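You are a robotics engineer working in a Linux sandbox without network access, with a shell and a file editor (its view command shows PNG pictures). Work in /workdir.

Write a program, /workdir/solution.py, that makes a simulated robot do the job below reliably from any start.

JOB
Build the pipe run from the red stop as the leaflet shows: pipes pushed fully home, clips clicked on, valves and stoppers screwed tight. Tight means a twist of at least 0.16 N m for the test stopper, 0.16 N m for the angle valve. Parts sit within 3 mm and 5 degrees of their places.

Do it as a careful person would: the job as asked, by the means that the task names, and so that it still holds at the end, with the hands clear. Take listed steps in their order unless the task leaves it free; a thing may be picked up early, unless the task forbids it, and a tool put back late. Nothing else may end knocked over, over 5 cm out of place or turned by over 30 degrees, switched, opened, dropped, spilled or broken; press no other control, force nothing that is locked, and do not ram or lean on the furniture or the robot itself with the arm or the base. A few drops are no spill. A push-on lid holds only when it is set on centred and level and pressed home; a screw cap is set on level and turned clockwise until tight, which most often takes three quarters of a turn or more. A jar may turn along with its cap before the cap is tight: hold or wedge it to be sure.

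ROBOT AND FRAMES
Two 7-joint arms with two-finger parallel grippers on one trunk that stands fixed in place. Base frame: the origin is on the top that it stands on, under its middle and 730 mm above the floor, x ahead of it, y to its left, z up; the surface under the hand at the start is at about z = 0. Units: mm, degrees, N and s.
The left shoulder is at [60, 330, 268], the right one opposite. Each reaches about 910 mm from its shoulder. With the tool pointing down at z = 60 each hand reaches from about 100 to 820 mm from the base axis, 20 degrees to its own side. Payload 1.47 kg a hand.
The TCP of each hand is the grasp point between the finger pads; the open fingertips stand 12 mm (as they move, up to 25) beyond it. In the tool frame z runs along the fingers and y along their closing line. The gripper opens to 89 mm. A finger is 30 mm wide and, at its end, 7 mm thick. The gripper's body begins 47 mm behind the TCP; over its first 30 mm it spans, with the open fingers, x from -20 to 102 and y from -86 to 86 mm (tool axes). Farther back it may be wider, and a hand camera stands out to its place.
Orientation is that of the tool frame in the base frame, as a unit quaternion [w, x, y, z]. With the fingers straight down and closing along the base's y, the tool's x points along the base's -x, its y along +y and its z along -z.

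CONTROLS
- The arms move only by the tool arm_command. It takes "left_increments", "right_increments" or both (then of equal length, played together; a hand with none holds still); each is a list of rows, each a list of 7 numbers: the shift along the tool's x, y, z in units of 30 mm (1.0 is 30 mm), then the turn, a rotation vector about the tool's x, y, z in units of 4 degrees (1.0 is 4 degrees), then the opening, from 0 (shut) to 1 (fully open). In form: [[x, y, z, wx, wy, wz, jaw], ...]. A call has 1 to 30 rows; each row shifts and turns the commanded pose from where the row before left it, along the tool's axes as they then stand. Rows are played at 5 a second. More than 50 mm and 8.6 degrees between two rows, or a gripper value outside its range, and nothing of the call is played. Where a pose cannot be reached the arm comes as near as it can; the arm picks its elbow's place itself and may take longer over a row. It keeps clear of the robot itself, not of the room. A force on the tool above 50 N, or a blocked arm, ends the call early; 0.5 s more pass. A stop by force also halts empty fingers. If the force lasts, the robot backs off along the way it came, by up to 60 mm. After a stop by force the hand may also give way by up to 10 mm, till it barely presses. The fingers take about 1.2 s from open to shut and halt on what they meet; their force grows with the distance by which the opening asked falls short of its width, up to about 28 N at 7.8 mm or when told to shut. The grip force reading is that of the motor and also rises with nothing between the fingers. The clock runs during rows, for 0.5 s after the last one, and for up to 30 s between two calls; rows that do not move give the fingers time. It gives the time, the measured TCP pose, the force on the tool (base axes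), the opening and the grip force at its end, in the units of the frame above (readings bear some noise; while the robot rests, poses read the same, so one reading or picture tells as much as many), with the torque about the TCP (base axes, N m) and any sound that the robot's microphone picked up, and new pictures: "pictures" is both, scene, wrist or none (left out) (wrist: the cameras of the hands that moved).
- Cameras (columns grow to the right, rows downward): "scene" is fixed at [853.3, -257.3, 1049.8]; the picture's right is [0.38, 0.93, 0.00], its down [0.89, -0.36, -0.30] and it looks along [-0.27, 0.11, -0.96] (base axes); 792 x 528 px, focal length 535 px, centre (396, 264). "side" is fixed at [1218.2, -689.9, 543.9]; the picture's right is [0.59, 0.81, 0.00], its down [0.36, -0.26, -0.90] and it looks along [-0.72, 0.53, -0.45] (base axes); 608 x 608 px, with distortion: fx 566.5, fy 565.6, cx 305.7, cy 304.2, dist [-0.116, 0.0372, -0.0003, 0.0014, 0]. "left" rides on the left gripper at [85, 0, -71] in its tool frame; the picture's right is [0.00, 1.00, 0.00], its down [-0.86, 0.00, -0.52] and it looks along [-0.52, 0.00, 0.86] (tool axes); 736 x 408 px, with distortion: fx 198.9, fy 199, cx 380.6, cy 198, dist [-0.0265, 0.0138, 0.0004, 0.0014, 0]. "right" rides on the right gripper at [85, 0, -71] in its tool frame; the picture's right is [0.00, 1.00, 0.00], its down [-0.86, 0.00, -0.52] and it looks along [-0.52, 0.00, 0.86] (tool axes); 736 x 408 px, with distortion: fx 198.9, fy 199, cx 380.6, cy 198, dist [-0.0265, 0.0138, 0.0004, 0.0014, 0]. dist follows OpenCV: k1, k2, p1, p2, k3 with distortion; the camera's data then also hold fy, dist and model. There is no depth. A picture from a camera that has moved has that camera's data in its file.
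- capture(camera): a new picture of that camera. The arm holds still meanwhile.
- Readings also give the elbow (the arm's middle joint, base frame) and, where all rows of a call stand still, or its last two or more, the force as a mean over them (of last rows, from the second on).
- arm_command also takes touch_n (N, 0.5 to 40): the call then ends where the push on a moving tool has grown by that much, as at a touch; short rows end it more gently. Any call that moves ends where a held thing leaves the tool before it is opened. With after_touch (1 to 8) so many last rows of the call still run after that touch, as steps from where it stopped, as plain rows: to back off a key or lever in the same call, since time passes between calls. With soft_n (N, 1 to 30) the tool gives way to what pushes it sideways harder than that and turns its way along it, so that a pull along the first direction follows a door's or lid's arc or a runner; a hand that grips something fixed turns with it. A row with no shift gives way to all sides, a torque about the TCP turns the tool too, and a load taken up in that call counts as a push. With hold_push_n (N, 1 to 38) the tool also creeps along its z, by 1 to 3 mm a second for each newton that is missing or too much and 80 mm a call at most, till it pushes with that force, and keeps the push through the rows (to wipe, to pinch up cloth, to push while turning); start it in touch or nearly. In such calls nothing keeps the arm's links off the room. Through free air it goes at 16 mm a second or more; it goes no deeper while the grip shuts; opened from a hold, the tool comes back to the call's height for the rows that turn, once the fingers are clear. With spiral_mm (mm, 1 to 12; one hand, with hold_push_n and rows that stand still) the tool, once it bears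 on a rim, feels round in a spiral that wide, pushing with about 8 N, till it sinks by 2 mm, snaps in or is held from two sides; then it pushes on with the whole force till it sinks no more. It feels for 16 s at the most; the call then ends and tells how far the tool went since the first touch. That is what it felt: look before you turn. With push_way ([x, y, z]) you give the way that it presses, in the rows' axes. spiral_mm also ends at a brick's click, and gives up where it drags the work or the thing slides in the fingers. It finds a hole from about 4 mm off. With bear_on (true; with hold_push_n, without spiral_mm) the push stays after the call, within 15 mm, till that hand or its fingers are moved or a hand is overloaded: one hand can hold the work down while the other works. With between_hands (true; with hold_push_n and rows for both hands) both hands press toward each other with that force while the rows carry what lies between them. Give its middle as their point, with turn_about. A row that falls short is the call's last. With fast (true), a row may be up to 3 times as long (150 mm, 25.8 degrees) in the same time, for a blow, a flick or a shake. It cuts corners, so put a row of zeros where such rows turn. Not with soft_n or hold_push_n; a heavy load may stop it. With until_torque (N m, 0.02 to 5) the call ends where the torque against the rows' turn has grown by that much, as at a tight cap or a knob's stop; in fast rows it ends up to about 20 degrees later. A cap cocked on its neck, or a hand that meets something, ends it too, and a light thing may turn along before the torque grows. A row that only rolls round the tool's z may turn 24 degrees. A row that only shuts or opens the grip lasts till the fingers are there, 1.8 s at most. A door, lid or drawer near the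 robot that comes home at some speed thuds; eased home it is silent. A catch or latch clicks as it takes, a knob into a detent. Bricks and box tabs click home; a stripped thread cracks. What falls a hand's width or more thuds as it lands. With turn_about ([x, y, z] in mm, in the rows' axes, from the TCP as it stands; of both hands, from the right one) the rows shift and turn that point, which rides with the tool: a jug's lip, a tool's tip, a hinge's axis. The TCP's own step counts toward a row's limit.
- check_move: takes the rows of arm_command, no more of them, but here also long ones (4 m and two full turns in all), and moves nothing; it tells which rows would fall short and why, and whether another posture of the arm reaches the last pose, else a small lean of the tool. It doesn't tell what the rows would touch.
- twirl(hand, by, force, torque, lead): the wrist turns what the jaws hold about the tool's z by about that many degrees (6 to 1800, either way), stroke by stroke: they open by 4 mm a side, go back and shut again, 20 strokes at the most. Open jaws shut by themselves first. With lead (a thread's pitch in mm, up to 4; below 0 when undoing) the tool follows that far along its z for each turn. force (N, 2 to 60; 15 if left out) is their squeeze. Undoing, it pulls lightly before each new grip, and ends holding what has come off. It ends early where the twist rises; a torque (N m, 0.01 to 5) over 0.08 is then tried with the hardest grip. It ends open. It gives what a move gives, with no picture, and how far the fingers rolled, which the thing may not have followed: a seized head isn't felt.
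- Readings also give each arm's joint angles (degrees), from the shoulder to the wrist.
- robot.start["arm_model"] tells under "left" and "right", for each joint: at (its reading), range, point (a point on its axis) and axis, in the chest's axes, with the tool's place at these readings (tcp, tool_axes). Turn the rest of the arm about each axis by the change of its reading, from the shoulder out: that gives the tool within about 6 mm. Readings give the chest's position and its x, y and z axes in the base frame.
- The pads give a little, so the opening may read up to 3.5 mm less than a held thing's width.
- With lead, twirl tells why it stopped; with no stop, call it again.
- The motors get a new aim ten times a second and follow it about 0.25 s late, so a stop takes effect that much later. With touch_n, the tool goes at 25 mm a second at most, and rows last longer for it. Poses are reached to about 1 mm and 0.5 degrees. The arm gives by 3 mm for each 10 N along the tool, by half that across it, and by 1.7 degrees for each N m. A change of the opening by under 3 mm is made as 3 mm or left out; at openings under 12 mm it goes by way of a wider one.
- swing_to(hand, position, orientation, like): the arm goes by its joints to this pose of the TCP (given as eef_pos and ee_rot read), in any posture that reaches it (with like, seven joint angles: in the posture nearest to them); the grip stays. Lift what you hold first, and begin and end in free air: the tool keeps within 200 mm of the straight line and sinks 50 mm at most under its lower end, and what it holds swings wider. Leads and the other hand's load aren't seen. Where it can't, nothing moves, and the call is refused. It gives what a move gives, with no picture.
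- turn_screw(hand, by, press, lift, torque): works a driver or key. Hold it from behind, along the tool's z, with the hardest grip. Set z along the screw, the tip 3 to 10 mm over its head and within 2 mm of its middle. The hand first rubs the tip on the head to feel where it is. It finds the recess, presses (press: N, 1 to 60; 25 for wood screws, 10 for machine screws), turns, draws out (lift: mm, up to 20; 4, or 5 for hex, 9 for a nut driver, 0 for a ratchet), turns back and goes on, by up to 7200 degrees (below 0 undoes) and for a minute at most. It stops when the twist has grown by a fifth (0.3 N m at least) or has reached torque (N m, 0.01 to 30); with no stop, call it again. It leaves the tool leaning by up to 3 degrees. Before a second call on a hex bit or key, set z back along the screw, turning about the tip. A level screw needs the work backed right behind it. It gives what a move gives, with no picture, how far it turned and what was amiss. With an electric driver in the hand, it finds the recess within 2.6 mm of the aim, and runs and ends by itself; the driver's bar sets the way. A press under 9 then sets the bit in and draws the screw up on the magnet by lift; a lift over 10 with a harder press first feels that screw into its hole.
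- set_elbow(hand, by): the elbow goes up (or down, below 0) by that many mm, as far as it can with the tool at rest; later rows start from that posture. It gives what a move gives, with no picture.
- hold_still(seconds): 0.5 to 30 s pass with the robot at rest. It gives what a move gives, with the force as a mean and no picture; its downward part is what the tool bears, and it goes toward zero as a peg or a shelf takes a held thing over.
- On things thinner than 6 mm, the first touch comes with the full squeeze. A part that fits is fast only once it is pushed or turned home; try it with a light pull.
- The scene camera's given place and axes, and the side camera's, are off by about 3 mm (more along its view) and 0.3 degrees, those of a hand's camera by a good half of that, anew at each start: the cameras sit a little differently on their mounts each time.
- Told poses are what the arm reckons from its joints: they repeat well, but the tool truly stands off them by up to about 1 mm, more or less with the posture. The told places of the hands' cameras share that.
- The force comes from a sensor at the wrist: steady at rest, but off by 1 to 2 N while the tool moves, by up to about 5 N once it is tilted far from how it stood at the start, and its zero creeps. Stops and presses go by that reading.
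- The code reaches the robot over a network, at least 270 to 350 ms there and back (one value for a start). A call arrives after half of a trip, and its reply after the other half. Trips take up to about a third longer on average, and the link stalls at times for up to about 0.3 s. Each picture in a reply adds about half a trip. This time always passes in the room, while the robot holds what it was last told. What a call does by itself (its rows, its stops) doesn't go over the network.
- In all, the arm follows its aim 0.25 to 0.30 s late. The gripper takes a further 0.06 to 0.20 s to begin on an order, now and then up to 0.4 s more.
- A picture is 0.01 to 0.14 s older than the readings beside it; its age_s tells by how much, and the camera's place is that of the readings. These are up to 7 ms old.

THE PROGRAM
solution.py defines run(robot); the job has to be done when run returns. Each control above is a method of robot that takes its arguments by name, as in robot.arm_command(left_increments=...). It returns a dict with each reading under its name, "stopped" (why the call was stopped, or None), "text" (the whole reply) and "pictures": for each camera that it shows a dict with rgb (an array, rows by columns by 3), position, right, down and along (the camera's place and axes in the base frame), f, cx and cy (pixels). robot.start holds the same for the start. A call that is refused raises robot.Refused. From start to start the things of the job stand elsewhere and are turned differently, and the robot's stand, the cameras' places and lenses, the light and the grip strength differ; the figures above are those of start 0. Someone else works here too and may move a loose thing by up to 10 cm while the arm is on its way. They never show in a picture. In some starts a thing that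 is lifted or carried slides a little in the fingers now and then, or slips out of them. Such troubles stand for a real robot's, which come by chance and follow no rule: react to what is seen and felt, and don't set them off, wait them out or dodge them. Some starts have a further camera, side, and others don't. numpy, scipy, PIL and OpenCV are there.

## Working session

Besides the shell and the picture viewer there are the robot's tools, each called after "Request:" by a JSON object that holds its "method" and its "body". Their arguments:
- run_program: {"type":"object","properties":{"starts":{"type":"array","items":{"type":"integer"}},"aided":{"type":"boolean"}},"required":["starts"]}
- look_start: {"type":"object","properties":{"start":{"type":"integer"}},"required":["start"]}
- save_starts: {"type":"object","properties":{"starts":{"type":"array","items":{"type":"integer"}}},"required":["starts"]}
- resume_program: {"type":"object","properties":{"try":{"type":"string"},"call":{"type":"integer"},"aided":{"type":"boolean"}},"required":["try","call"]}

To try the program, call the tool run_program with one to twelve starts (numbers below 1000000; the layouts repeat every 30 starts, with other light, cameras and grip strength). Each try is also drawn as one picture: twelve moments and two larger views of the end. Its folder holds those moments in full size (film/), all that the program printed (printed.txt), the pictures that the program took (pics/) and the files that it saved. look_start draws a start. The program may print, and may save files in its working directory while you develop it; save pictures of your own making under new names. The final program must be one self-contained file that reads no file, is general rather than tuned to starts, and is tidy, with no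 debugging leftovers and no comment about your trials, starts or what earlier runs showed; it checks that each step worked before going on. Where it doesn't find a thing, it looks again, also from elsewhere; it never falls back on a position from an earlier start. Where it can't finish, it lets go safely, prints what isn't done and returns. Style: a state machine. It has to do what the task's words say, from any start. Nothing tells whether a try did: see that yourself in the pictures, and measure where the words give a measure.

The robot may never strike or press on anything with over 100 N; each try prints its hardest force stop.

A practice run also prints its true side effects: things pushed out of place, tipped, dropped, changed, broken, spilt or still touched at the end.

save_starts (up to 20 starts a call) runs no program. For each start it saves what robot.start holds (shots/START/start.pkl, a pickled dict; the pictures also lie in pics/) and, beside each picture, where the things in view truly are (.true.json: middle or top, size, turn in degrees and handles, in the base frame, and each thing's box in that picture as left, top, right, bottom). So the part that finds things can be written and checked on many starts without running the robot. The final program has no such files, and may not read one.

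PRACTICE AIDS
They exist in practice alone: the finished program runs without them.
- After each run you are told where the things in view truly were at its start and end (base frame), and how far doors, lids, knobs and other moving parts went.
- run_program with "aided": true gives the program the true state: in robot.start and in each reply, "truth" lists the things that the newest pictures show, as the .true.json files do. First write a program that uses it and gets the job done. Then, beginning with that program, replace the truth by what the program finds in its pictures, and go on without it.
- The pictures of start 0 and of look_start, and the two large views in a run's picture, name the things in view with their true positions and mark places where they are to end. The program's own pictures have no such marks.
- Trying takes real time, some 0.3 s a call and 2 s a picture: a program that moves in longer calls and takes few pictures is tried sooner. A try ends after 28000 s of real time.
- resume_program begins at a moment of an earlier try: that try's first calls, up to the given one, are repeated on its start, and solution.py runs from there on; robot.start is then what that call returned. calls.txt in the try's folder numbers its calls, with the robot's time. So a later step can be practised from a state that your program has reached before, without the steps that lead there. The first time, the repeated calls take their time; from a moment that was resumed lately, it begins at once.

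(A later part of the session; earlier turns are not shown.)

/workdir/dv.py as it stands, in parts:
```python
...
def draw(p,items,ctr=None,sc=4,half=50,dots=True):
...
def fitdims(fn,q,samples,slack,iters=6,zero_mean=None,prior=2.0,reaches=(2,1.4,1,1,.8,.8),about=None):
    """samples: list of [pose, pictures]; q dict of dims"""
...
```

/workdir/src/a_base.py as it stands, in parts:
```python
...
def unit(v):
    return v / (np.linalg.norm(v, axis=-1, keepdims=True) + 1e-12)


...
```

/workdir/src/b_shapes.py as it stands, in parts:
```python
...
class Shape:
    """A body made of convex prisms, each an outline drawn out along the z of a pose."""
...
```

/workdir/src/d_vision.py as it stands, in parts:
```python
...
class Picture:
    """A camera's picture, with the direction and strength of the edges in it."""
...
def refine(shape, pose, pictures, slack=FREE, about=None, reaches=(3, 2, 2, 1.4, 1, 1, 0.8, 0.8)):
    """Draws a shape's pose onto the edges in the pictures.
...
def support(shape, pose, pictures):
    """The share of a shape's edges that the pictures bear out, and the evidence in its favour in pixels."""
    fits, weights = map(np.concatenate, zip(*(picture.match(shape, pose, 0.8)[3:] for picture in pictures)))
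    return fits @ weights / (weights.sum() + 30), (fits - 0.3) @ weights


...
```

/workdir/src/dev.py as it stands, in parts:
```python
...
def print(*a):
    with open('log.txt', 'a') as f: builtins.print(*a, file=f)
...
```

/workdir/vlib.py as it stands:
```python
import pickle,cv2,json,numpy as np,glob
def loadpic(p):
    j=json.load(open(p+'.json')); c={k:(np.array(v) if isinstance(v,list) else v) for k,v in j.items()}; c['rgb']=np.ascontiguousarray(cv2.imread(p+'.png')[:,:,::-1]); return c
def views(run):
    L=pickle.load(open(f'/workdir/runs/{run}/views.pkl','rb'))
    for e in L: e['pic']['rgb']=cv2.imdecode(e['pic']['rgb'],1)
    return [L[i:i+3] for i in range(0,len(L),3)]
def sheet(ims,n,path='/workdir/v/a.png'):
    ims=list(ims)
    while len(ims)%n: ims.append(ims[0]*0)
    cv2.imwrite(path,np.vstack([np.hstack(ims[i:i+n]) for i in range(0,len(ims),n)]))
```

View /workdir/v/a.png

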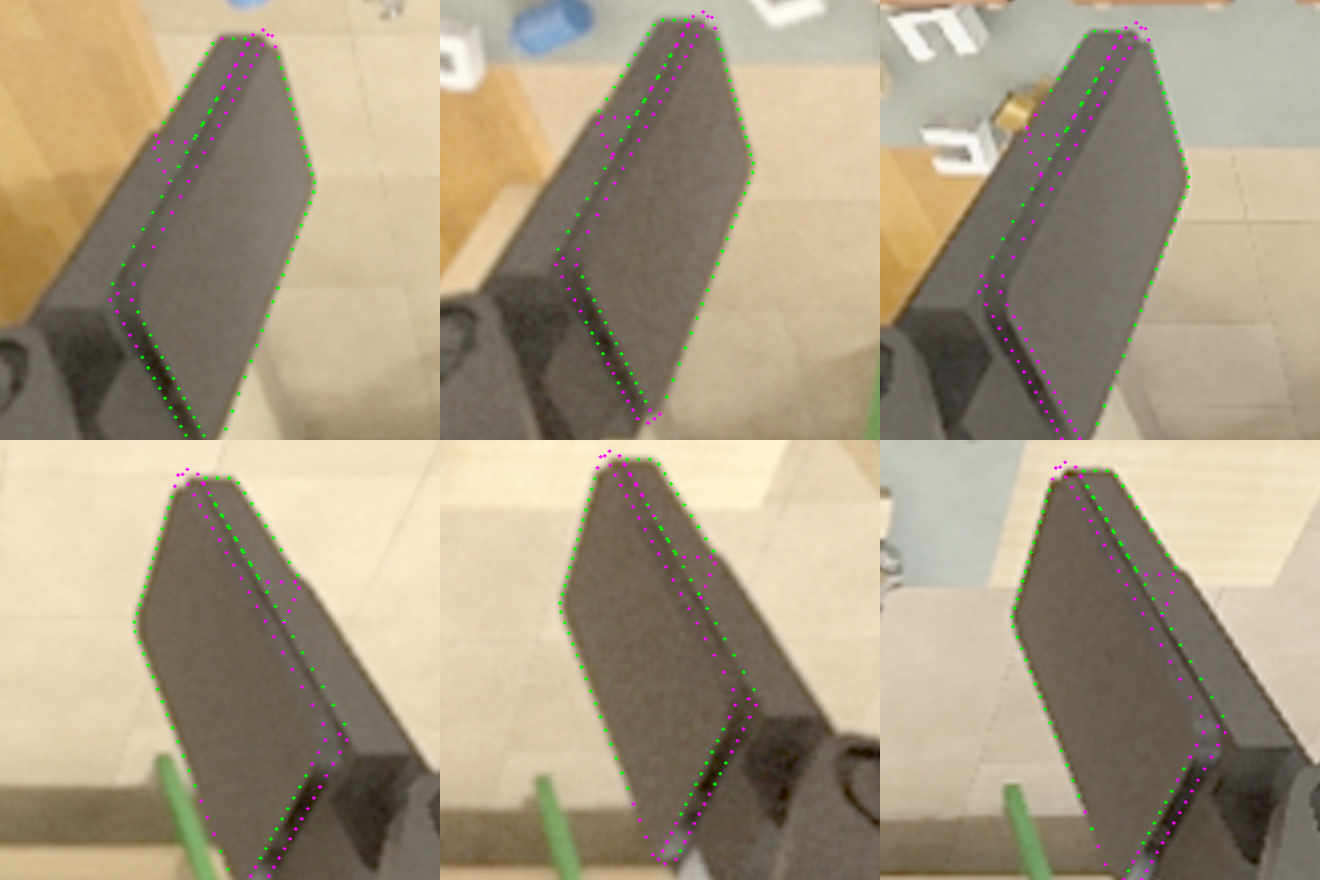

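```bash
cd /workdir && cat > /tmp/fing.py <<'EOF'
import sys; sys.path.insert(0,'/workdir')
from dv import *
al=unit(np.array([-.5173,0,.8558])); dn=np.cross(al,Y)
def toolpic(c):
    c=dict(c,position=[85,0,-71],right=Y,down=dn,along=al); return Picture(c)
pics=[]
for s in range(30):
    S=pickle.load(open(f'shots/{s}/start.pkl','rb'))
    for h in('left','right'): pics.append(toolpic(S['pictures'][h]))
def model(w,g,tip):
    return Shape(*[b for s in(-1,1) for b in (box((-w,-w+.01),(s*g,s*(g+.01)),(-22,8)),box((-12,11),(s*g,s*(g+.01)),(tip-.01,tip)))])
q=dict(w=15.58,g=45.12,tip=11.05)
M=model(**q); R=(5,4,3,2,1.4,1,1)
S=[[refine(M,np.eye(4),[p],(3,3,3,0,0,0),np.eye(4),R),[p]] for p in pics]
q=fitdims(model,q,S,(3,3,3,0,0,0),zero_mean=1e5,reaches=(.8,)); M=model(**q)
o=np.array([x[0][:3,3] for x in S]); print(o.mean(0),o.std(0),np.abs(o).max(0), np.round(sorted(support(M,*s)[0] for s in S)[:8],2))
for run in sorted(glob.glob('runs/02[78]*')):
    V=[e for g in views(run[5:]) for e in g]
    for h in('left','right'):
        o=np.array([refine(M,np.eye(4),[toolpic(e['pic'])],(3,3,3,0,0,0),np.eye(4),R)[:3,3] for e in V if e['hand']==h])
        print(run,h,o.mean(0).round(2),o.std(0).round(2),'start',S[2*int(run.split('t')[-1])+(h=='right')][0][:3,3].round(2))
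EOF
python /tmp/fing.py
```

```text
{'w': -14.01, 'g': 31.84, 'tip': -13.19} sd [1.29 0.58 1.06] support 0.225
[ 4.81930879e-06  3.59493712e-02 -3.50052585e-05] [0.85580643 0.76072996 1.35573745] [2.76472796 2.54072696 3.54832107] [0.18 0.2  0.21 0.21 0.21 0.21 0.21 0.21]
runs/027_start2 left [ 0.29 -0.51  0.26] [0.16 0.11 2.17] start [ 0.31 -0.5   0.68]
runs/027_start2 right [-0.21 -0.29 -0.88] [0.9  0.31 2.08] start [-0.03 -0.15  0.01]
runs/027_start22 left [ 0.18  0.04 -0.49] [0.06 0.06 1.82] start [0.19 0.08 0.65]
runs/027_start22 right [-1.01  0.42 -0.01] [0.99 0.44 1.48] start [-0.77  0.5   0.16]
runs/028_start13 left [ 0.72  0.3  -0.04] [0.43 0.23 2.3 ] start [ 0.76  0.33 -1.73]
runs/028_start13 right [ 0.65 -0.3  -0.3 ] [0.48 0.23 1.9 ] start [ 0.81 -0.32  1.45]
runs/028_start14 left [-0.66  0.37 -0.05] [0.07 0.04 2.12] start [-0.74  0.37 -0.79]
runs/028_start14 right [-0.38 -0.43 -0.13] [0.09 0.03 1.01] start [-0.39 -0.33  0.8 ]
runs/028_start24 left [-1.2  -1.71 -0.58] [0.07 0.03 2.34] start [-1.23 -1.69  3.07]
runs/028_start24 right [-0.3  -0.11 -0.35] [0.07 0.04 1.49] start [-0.27 -0.1  -0.3 ]
runs/028_start26 left [ 0.19 -0.27 -0.15] [0.3  0.12 1.89] start [ 0.1  -0.29 -0.78]
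runs/028_start26 right [0.67 0.1  0.26] [0.05 0.05 1.73] start [ 0.75  0.08 -0.14]
runs/028_start29 left [ 0.18 -0.91  0.02] [0.66 0.32 1.56] start [-0.07 -1.   -2.48]
runs/028_start29 right [-0.26  2.18  0.12] [1.39 0.6  2.53] start [ 0.41  2.54 -0.74]
runs/028_start5 left [ 0.21 -0.29  0.14] [0.14 0.08 2.27] start [ 0.23 -0.22  1.23]
runs/028_start5 right [ 0.86 -0.46  0.99] [1.07 0.53 2.12] start [ 1.24 -0.58 -0.98]
```

```bash
cd /workdir && cat > /tmp/b.py <<'EOF'
import sys; sys.path.insert(0,'/workdir')
from dv import *
ims=[]
for key,n in (('stopper',2),('elbow',1),('tee',1)):
    k=0
    for g in views('027_start2')+views('028_start24'):
        t=g[0]['target']
        if key in t['name'] and k<n:
            k+=1
            for e in g: ims.append(draw(Picture(e['pic']),[],t['centre'],sc=3,half=58))
sheet(ims,3)
EOF
python /tmp/b.py
```

```text
(no output)
```

View /workdir/v/a.png

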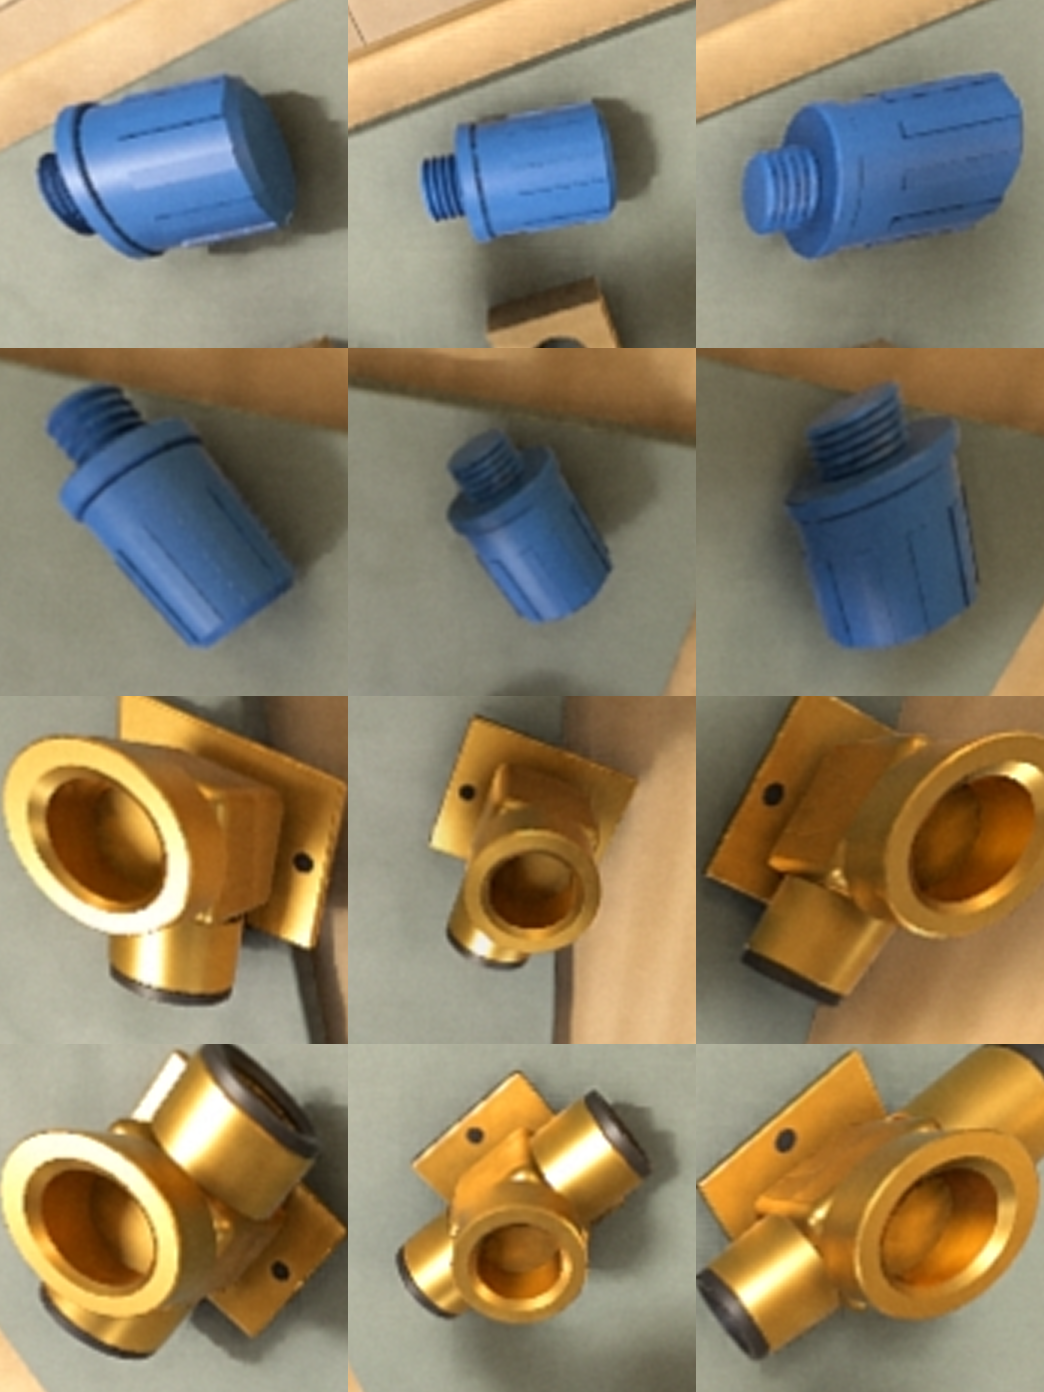

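```bash
cd /workdir && sed -i 's/^q=fitdims.*$//' /tmp/fing.py && python /tmp/fing.py
```

```text
[-0.11879662  0.05543973  0.40835415] [1.19616739 1.07136606 1.83255178] [3.99019732 3.56766857 5.40100869] [0.64 0.74 0.75 0.78 0.79 0.8  0.81 0.81]
runs/027_start2 left [ 0.3  -0.7   1.17] [0.04 0.02 0.04] start [ 0.29 -0.67  1.09]
runs/027_start2 right [-0.46 -0.39  0.07] [1.26 0.46 1.21] start [-0.08 -0.25 -0.34]
runs/027_start22 left [0.13 0.1  0.92] [0.05 0.04 0.04] start [0.16 0.18 0.81]
runs/027_start22 right [-1.24  0.65  0.03] [0.05 0.02 0.03] start [-1.2   0.68 -0.04]
runs/028_start13 left [ 0.92  0.49 -1.74] [0.05 0.03 0.03] start [ 0.91  0.5  -1.79]
runs/028_start13 right [ 0.97 -0.48  2.16] [0.09 0.02 0.04] start [ 1.02 -0.44  2.09]
runs/028_start14 left [-1.17  0.5  -0.16] [0.04 0.02 0.03] start [-1.18  0.5  -0.17]
runs/028_start14 right [-0.66 -0.62  2.21] [0.11 0.03 0.06] start [-0.64 -0.54  2.15]
runs/028_start24 left [-1.91 -2.45  4.96] [0.05 0.02 0.04] start [-1.92 -2.39  4.9 ]
runs/028_start24 right [-0.59 -0.12 -0.54] [0.04 0.02 0.03] start [-0.49 -0.11 -0.61]
runs/028_start26 left [ 0.07 -0.45 -0.75] [0.04 0.01 0.03] start [ 0.06 -0.42 -0.82]
runs/028_start26 right [0.82 0.1  0.93] [0.06 0.03 0.05] start [0.87 0.1  0.87]
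runs/028_start29 left [-0.21 -1.44 -2.66] [0.04 0.03 0.04] start [-0.25 -1.41 -2.72]
runs/028_start29 right [0.4  3.54 0.2 ] [0.06 0.02 0.04] start [0.48 3.57 0.11]
runs/028_start5 left [ 0.15 -0.34  2.64] [0.05 0.04 0.08] start [ 0.14 -0.28  2.56]
runs/028_start5 right [ 1.42 -0.79 -0.26] [0.03 0.01 0.08] start [ 1.56 -0.79 -0.34]
```

```bash
cd /workdir && ls && ls src && cat src/a_base.py
```

```text
__pycache__
dv.py
geo.py
lib0.py
lib1.py
mdl.py
pics
pr
runs
shots
solution.py
src
start0
truthlib.py
v
vlib.py
a_base.py
b_shapes.py
d_vision.py
dev.py
t_clip.py
t_collect.py
t_valve.py
import numpy as np
import cv2
from scipy.spatial.transform import Rotation

# ----------------------------------------------------------------- geometry
# Poses are 4 x 4 matrices in the base frame; units are mm, degrees and N.

X, Y, Z = np.eye(3)


def unit(v):
    return v / (np.linalg.norm(v, axis=-1, keepdims=True) + 1e-12)


def dot(a, b):
    return np.sum(a * b, axis=-1)


def wrap(angle):
    return (angle + 180) % 360 - 180


def bearing(v):
    return np.degrees(np.arctan2(v[..., 1], v[..., 0]))


def angle_between(a, b):
    return np.degrees(np.arccos(np.clip(dot(unit(a), unit(b)), -1, 1)))


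def shift(x=0.0, y=0.0, z=0.0):
    pose = np.eye(4)
    pose[:3, 3] = x, y, z
    return pose


def spin(axis, degrees=1.0):
    """The turn about an axis through the origin; the axis's length scales the angle."""
    pose = np.eye(4)
    pose[:3, :3] = Rotation.from_rotvec(np.radians(degrees) * np.asarray(axis, float)).as_matrix()
    return pose


def turn_of(pose):
    return np.degrees(Rotation.from_matrix(pose[:3, :3]).as_rotvec())


def tipped(a, b):
    """The smallest turn that takes direction a to direction b."""
    return spin(unit(np.cross(a, b) + 1e-9 * Y), angle_between(a, b))


def placed(pose, position):
    pose = pose.copy()
    pose[:3, 3] = position
    return pose


def moved(pose, offset):
    return placed(pose, pose[:3, 3] + offset)


def apply(pose, points):
    return points @ np.swapaxes(pose[..., :3, :3], -1, -2) + (pose[:3, 3] if pose.ndim == 2 else pose[..., None, :3, 3])


inv = np.linalg.inv
DOWN = np.diag([1.0, -1, -1, 1])    # fingers down, hand camera toward +x


def line(start, end, step):
    """Poses from start (left out) to end, at most step mm and 8 degrees apart."""
    way, turn = end[:3, 3] - start[:3, 3], turn_of(inv(start) @ end)
    count = int(max(np.linalg.norm(way) / step, np.linalg.norm(turn) / 8)) + 1
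    return [moved(start @ spin(turn, k / count), way * k / count) for k in range(1, count + 1)]


# --------------------------------------------------------------------- arms

FULL_GAP = 88.9


class Setback(Exception):
    """Something did not go as planned; the step is looked at afresh."""


def fingertip(gap):
    """How far the fingertips stand beyond the TCP at an opening."""
    return np.sqrt(55 ** 2 - (gap / 2 - 9) ** 2) - 29.6


class Arm:
    """One arm: its reach, its commanded pose and its moves."""

    UPPER, FORE, FORE_BEND, WRIST_BACK, WRIST_OUT = 297.7, 351.2, np.radians(12.75), 247.0, 76.0

    def __init__(self, robot, name, readings):
        self.robot, self.name, self.readings = robot, name, readings
        self.shoulder = np.add(robot.start["chest position"], robot.start["arm_model"][name]["point"][0])
        self.side = np.sign(self.shoulder[1])
        self.aim = self.pose()
        self.opening = min(self.gap(), FULL_GAP)

    def read(self, what):
        return np.array(self.readings[f"{self.name}_{what}"], float)

    def pose(self):
        pose = shift(*self.read("eef_pos"))
        pose[:3, :3] = Rotation.from_quat(np.roll(self.read("ee_rot"), -1)).as_matrix()
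        return pose

    def gap(self):
        return float(self.read("finger_gap"))

    def force(self):
        return self.read("contact_force")

    def posture(self, poses):
        """With the elbow up: wrist centre, forearm direction, wrist bend and wrist roll at these tool poses."""
        along, camera = poses[..., :3, 2], poses[..., :3, 0]
        forearm = unit((poses[..., :3, 3] - self.shoulder) * (1, 1, 0))
        for _ in range(8):
            out = unit(forearm - dot(forearm, along)[..., None] * along)
            wrist = poses[..., :3, 3] - self.WRIST_BACK * along - self.WRIST_OUT * out
            span = np.linalg.norm(wrist - self.shoulder, axis=-1, keepdims=True)
            ray = (wrist - self.shoulder) / span
            cosine = (self.FORE ** 2 + span ** 2 - self.UPPER ** 2) / (2 * self.FORE * span)
            dip = np.arccos(np.clip(cosine, -1, 1)) + self.FORE_BEND
            forearm = ray * np.cos(dip) - unit(Z - ray[..., 2:] * ray) * np.sin(dip)
        roll = np.degrees(np.arctan2(-dot(np.cross(out, camera), along), dot(out, camera)))
        return wrist, forearm, angle_between(forearm, along), roll

    def ease(self, poses):
        """How far the poses keep from the limits of reach, wrist bend and wrist roll; below 0 is out of reach."""
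        wrist, _, bend, roll = self.posture(poses)
        span = np.linalg.norm(wrist - self.shoulder, axis=-1)
        return np.min([(628 - span) / 2, (span - 200) / 2, bend - 22, 140 - bend, (150 - np.abs(roll)) / 2], axis=0)

    def sweep(self, start, end):
        """Poses from start to end that roll the wrist the way round that its joint allows."""
        ends = []
        for pose in start, end:
            lean = tipped(-Z, pose[:3, 2])
            heading = bearing((inv(lean) @ pose)[:3, 0]) - bearing(pose[:3, 3] - self.shoulder)
            roll = self.posture(pose)[3]
            ends.append(np.r_[pose[:3, 3], turn_of(lean), roll + wrap(heading - roll)])
        poses = [start]
        change = ends[1] - ends[0]
        count = int(max(np.linalg.norm(change[:3]) / 38, (np.linalg.norm(change[3:6]) + abs(change[6])) / 7)) + 1
        for k in range(1, count + 1):
            now = ends[0] + change * k / count
            turn = spin(now[3:6]) @ spin(Z, now[6] + bearing(now[:3] - self.shoulder)) @ DOWN
            poses += line(poses[-1], placed(turn, now[:3]), 45)
        return poses[1:]

    def call(self, control, **arguments):
        reply = getattr(self.robot, control)(**arguments)
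        self.readings.update(reply)
        return reply

    def play(self, poses, rest=0, **options):
        """Runs through the poses, then rests for some rows. Returns why it was stopped, or None."""
        rows = []
        for pose in list(poses) + [poses[-1] if len(poses) else self.aim] * rest:
            step = inv(self.aim) @ pose
            rows.append(np.r_[step[:3, 3] / 30, turn_of(step) / 4, self.opening / FULL_GAP].round(6).tolist())
            self.aim = pose
        for first in range(0, len(rows), 30):
            reply = self.call("arm_command", **{f"{self.name}_increments": rows[first:first + 30]}, **options)
            if reply["stopped"]:
                self.aim = self.pose()
                return reply["stopped"]
        return None

    def follow(self, poses, rest=0):
        stopped = self.play(poses, rest)
        if stopped:
            raise Setback(stopped)

    def move(self, pose, step=30, rest=0):
        self.follow(line(self.aim, pose, step), rest)

    def nudge(self, offset, step=30, rest=0):
        self.move(moved(self.aim, offset), step, rest)

    def settle(self, pose, within=0.35):
        """Goes to a pose in free air and corrects what the joints' friction leaves."""
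        self.move(pose, rest=1)
        for _ in range(5):
            error = pose[:3, 3] - self.pose()[:3, 3]
            if np.abs(error * (1, 1, 0.6)).max() < within:
                break
            self.nudge(0.8 * error, rest=1)
        self.aim = placed(self.aim, self.pose()[:3, 3])

    def feel(self, offset, force=4.0, step=1.5):
        """Moves by the offset or until a touch. Tells whether there was one."""
        stopped = self.play(line(self.aim, moved(self.aim, offset), step), touch_n=force)
        if stopped and "force on the tool changed" not in stopped:
            raise Setback(stopped)
        return bool(stopped)

    def grip(self, opening):
        self.opening = min(opening, FULL_GAP)
        self.follow([], rest=1)

    def travel(self, pose, height):
        """Rises to the height, crosses over and comes down on the pose."""
        self.aim = self.pose()
        over = [moved(end, Z * max(0, height - end[2, 3])) for end in (self.aim, pose)]
        self.follow(line(self.aim, over[0], 35) + self.sweep(*over) + line(over[1], pose, 30), rest=1)
```

```bash
cd /workdir && cat src/b_shapes.py && cat src/d_vision.py
```

```text
# ------------------------------------------------------------------- shapes

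class Shape:
    """A body made of convex prisms, each an outline drawn out along the z of a pose."""

    def __init__(self, *prisms):
        self.prisms = prisms
        edges, planes = zip(*(self.describe(*prism) for prism in prisms))
        self.points, self.tangents, self.face, self.other_face, self.sharp, self.length = map(np.concatenate, zip(*edges))
        self.normals, self.offsets = map(np.concatenate, zip(*planes))
        self.first = np.cumsum([0] + [len(offsets) for _, offsets in planes[:-1]])
        self.middle = (self.points.min(0) + self.points.max(0)) / 2

    @staticmethod
    def describe(outline, low, high, pose):
        """Points along a prism's edges, with the faces that meet there, and its planes."""
        count, turn = len(outline), pose[:3, :3].T
        bottom, top = (apply(pose, np.c_[outline, np.full(count, z)]) for z in (low, high))
        up = np.tile(turn[2], (count, 1))
        sides = unit(np.cross(np.roll(bottom, -1, 0) - bottom, up))
        starts = np.vstack([bottom, top, bottom])
        ways = np.vstack([np.roll(bottom, -1, 0), np.roll(top, -1, 0), top]) - starts
        lengths = np.linalg.norm(ways, axis=1)
        pieces = np.ceil(lengths / 2).astype(int)
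        edge = np.repeat(np.arange(3 * count), pieces)
        share = np.concatenate([(np.arange(n) + 0.5) / n for n in pieces])
        edges = (starts[edge] + ways[edge] * share[:, None], unit(ways)[edge], np.tile(sides, (3, 1))[edge],
                 np.vstack([-up, up, np.roll(sides, 1, 0)])[edge], (edge < 2 * count) | (count < 9),
                 (lengths / pieces)[edge])
        normals = np.vstack([sides, -up[0], up[0]])
        return edges, (normals, dot(normals, np.vstack([bottom, bottom[0], top[0]])))

    def at(self, pose):
        """The prisms, carried to a pose."""
        return [(outline, low, high, pose @ own) for outline, low, high, own in self.prisms]

    def exit(self, points, ways):
        """How far along each ray it last leaves the body; minus infinity where it misses."""
        slope = (ways @ self.normals.T).astype(np.float32) + np.float32(1e-7)
        reach = (self.offsets - 0.1 - points @ self.normals.T).astype(np.float32) / slope
        enters = np.maximum.reduceat(np.where(slope < 0, reach, -np.inf), self.first, axis=1)
        leaves = np.minimum.reduceat(np.where(slope > 0, reach, np.inf), self.first, axis=1)
        return np.where(leaves > enters, leaves, -np.inf).max(1)

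    def edges(self, pose, eye):
        """The outline and creases that show from the eye: points, tangents and the lengths they stand for."""
        ways = apply(inv(pose), eye) - self.points
        front, other_front = dot(self.face, ways) > 0, dot(self.other_face, ways) > 0
        shown = np.flatnonzero((front ^ other_front) | (front & self.sharp))
        shown = shown[self.exit(self.points[shown], unit(ways[shown])) < 0]
        return apply(pose, self.points[shown]), self.tangents[shown] @ pose[:3, :3].T, self.length[shown]


def box(xs, ys, zs):
    (x0, x1), (y0, y1) = sorted(xs), sorted(ys)
    return np.array([(x0, y0), (x1, y0), (x1, y1), (x0, y1)], float), min(zs), max(zs), np.eye(4)


def rod(radius, low, high, pose=np.eye(4), sides=24):
    angles = np.arange(sides) * 2 * np.pi / sides
    return radius * np.c_[np.cos(angles), np.sin(angles)], low, high, pose


def bore(radius, mouth, pose=np.eye(4)):
    """The rim of a hole in a face."""
    return rod(radius, mouth - 1, mouth + 0.02, pose)


def both(half):
    return -half, half


# ------------------------------------------------------------------- vision

def sample(image, pixels):
    """The image's values at sub-pixel places; zero outside."""
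    pixels = np.float32(pixels - 0.5)
    values = cv2.remap(image, pixels.reshape(len(pixels), -1, 2), None, cv2.INTER_LINEAR)
    return values.reshape(*pixels.shape[:-1], *image.shape[2:])


class Picture:
    """A camera's picture, with the direction and strength of the edges in it."""

    def __init__(self, data):
        self.rgb, self.eye = data["rgb"], np.array(data["position"], float)
        self.axes = np.array([data["right"], data["down"], data["along"]], float)
        self.focal = np.array([data["f"], data.get("fy", data["f"])])
        self.centre, self.lens = np.array([data["cx"], data["cy"]]), data.get("dist", np.zeros(5))
        smooth = cv2.GaussianBlur(np.float32(self.rgb), (0, 0), 0.7)
        gx, gy = (cv2.Scharr(smooth, -1, *order, scale=1 / 32) for order in ((1, 0), (0, 1)))
        self.grain = np.dstack([dot(gx, gx) - dot(gy, gy), 2 * dot(gx, gy), dot(gx, gx) + dot(gy, gy)])
        self.faint = 6 * np.median(self.grain[..., 2]) + 6
        self.clear = np.ones(self.rgb.shape[:2], np.float32)

    def project(self, points):
        seen = (points - self.eye) @ self.axes.T
        x, y = np.moveaxis(np.clip(seen[..., :2] / np.maximum(seen[..., 2:], 1), -2.5, 2.5), -1, 0)
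        k1, k2, p1, p2, k3 = self.lens
        r = x * x + y * y
        scale = 1 + r * (k1 + r * (k2 + r * k3)) + 2 * (p1 * y + p2 * x)
        return self.centre + self.focal * np.stack([x * scale + p2 * r, y * scale + p1 * r], -1)

    def cover(self, prisms):
        """Leaves out what these prisms hide."""
        for outline, low, high, pose in prisms:
            corners = np.vstack([np.c_[outline, np.full(len(outline), z)] for z in (low, high)])
            hull = cv2.convexHull(np.int32(self.project(apply(pose, corners))))
            cv2.fillConvexPoly(self.clear, hull, 0)
            cv2.polylines(self.clear, [hull], True, 0, 5)

    def expect(self, shape, pose):
        """Where a shape's edges should show: points, pixels, doubled directions, and weights in pixels."""
        points, tangents, lengths = shape.edges(pose, self.eye)
        pixels = self.project(points)
        du, dv = (self.project(points + 0.1 * tangents) - pixels).T * 10
        size = np.hypot(du, dv) + 1e-6
        directions = np.c_[dv * dv - du * du, -2 * du * dv] / size[:, None] ** 2
        return points, tangents, pixels, directions, lengths * size * sample(self.clear, pixels)

    def match(self, shape, pose, reach):
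        """Looks across each expected edge for a real one within about reach pixels.

        Returns the points, the directions across, the distances in mm, how well each fits (0 to 1), and the weights.
        """
        points, tangents, pixels, directions, weights = self.expect(shape, pose)
        across = unit(np.cross(tangents, points - self.eye))
        stride = self.project(points + across) - pixels
        per_mm = np.linalg.norm(stride, axis=1) + 1e-6
        steps = np.arange(-np.ceil(2.5 * reach) - 1, np.ceil(2.5 * reach) + 2)
        grain = sample(self.grain, pixels[:, None] + steps[:, None] * (stride / per_mm[:, None])[:, None])
        energy = np.maximum(dot(grain[..., :2], directions[:, None]), 0)
        before, here, after = np.sqrt(energy[:, :-2]), np.sqrt(energy[:, 1:-1]), np.sqrt(energy[:, 2:])
        peak = (here > before) & (here >= after)
        offsets = steps[1:-1] + peak * (after - before) / np.maximum(4 * here - 2 * before - 2 * after, 1e-6)
        energy, total = energy[:, 1:-1], grain[:, 1:-1, 2] + 1e-6
        fits = peak * (energy / total) ** 3 * energy / (energy + self.faint) * np.exp(-(offsets / reach) ** 2 / 2)
        best = np.arange(len(points)), np.argmax(fits * here ** 0.25, axis=1)
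        return points, across, offsets[best] / per_mm, fits[best], weights


FREE = (20, 20, 20, 30, 30, 30)


def refine(shape, pose, pictures, slack=FREE, about=None, reaches=(3, 2, 2, 1.4, 1, 1, 0.8, 0.8)):
    """Draws a shape's pose onto the edges in the pictures.

    slack says how far it is likely to be off along and round the axes of the frame about, or of the shape.
    """
    about = pose @ shift(*shape.middle) if about is None else about
    own, slack, change = inv(about) @ pose, np.array(slack, float), np.zeros(6)
    for reach in reaches:
        matches = [picture.match(shape, pose, reach) for picture in pictures]
        points, across, distances, fits, weights = map(np.concatenate, zip(*matches))
        levers = np.radians(np.cross(points - about[:3, 3], across))
        rows = np.c_[across @ about[:3, :3], levers @ about[:3, :3]] * slack
        weighted = rows.T * fits * weights / 4
        step = np.linalg.solve(weighted @ rows + np.eye(6), weighted @ distances - change)
        change += step
        about = about @ shift(*(step * slack)[:3]) @ spin((step * slack)[3:])
        pose = about @ own
    return pose


def support(shape, pose, pictures):
    """The share of a shape's edges that the pictures bear out, and the evidence in its favour in pixels."""
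    fits, weights = map(np.concatenate, zip(*(picture.match(shape, pose, 0.8)[3:] for picture in pictures)))
    return fits @ weights / (weights.sum() + 30), (fits - 0.3) @ weights


def search(shape, poses, pictures, count):
    """Slides each of the poses about and returns the few that lie best on the pictures' edges."""
    half = 12
    offsets = np.mgrid[-14:15:2, -14:15:2, -6:7:2].reshape(3, -1).T
    middle = np.mean([apply(pose, shape.middle) for pose in poses], axis=0)
    scores = np.zeros((len(poses), len(offsets))) - 0.5 * offsets[:, 2] ** 2
    for picture in pictures:
        field = picture.grain[..., :2] * (picture.clear / (picture.grain[..., 2] + picture.faint))[..., None]
        field = np.pad(cv2.resize(field, None, fx=0.5, fy=0.5, interpolation=cv2.INTER_AREA), [[half], [half], [0]])
        windows = np.lib.stride_tricks.sliding_window_view(field, (2 * half + 1,) * 2, axis=(0, 1))
        slides = (picture.project(middle + offsets) - picture.project(middle)) / 2 + half + 0.5
        for score, pose in zip(scores, poses):
            _, _, pixels, directions, weights = picture.expect(shape, pose)
            u, v = np.clip(np.int32(pixels / 2), 0, np.array(windows.shape[1::-1]) - 1).T
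            votes = np.tensordot(np.float32(directions * weights[:, None]), windows[v, u], 2)
            score += sample(votes, slides) - 0.2 * weights.sum()
    return [moved(poses[k], offsets[scores[k].argmax()]) for k in np.argsort(-scores.max(1))[:count]]
```

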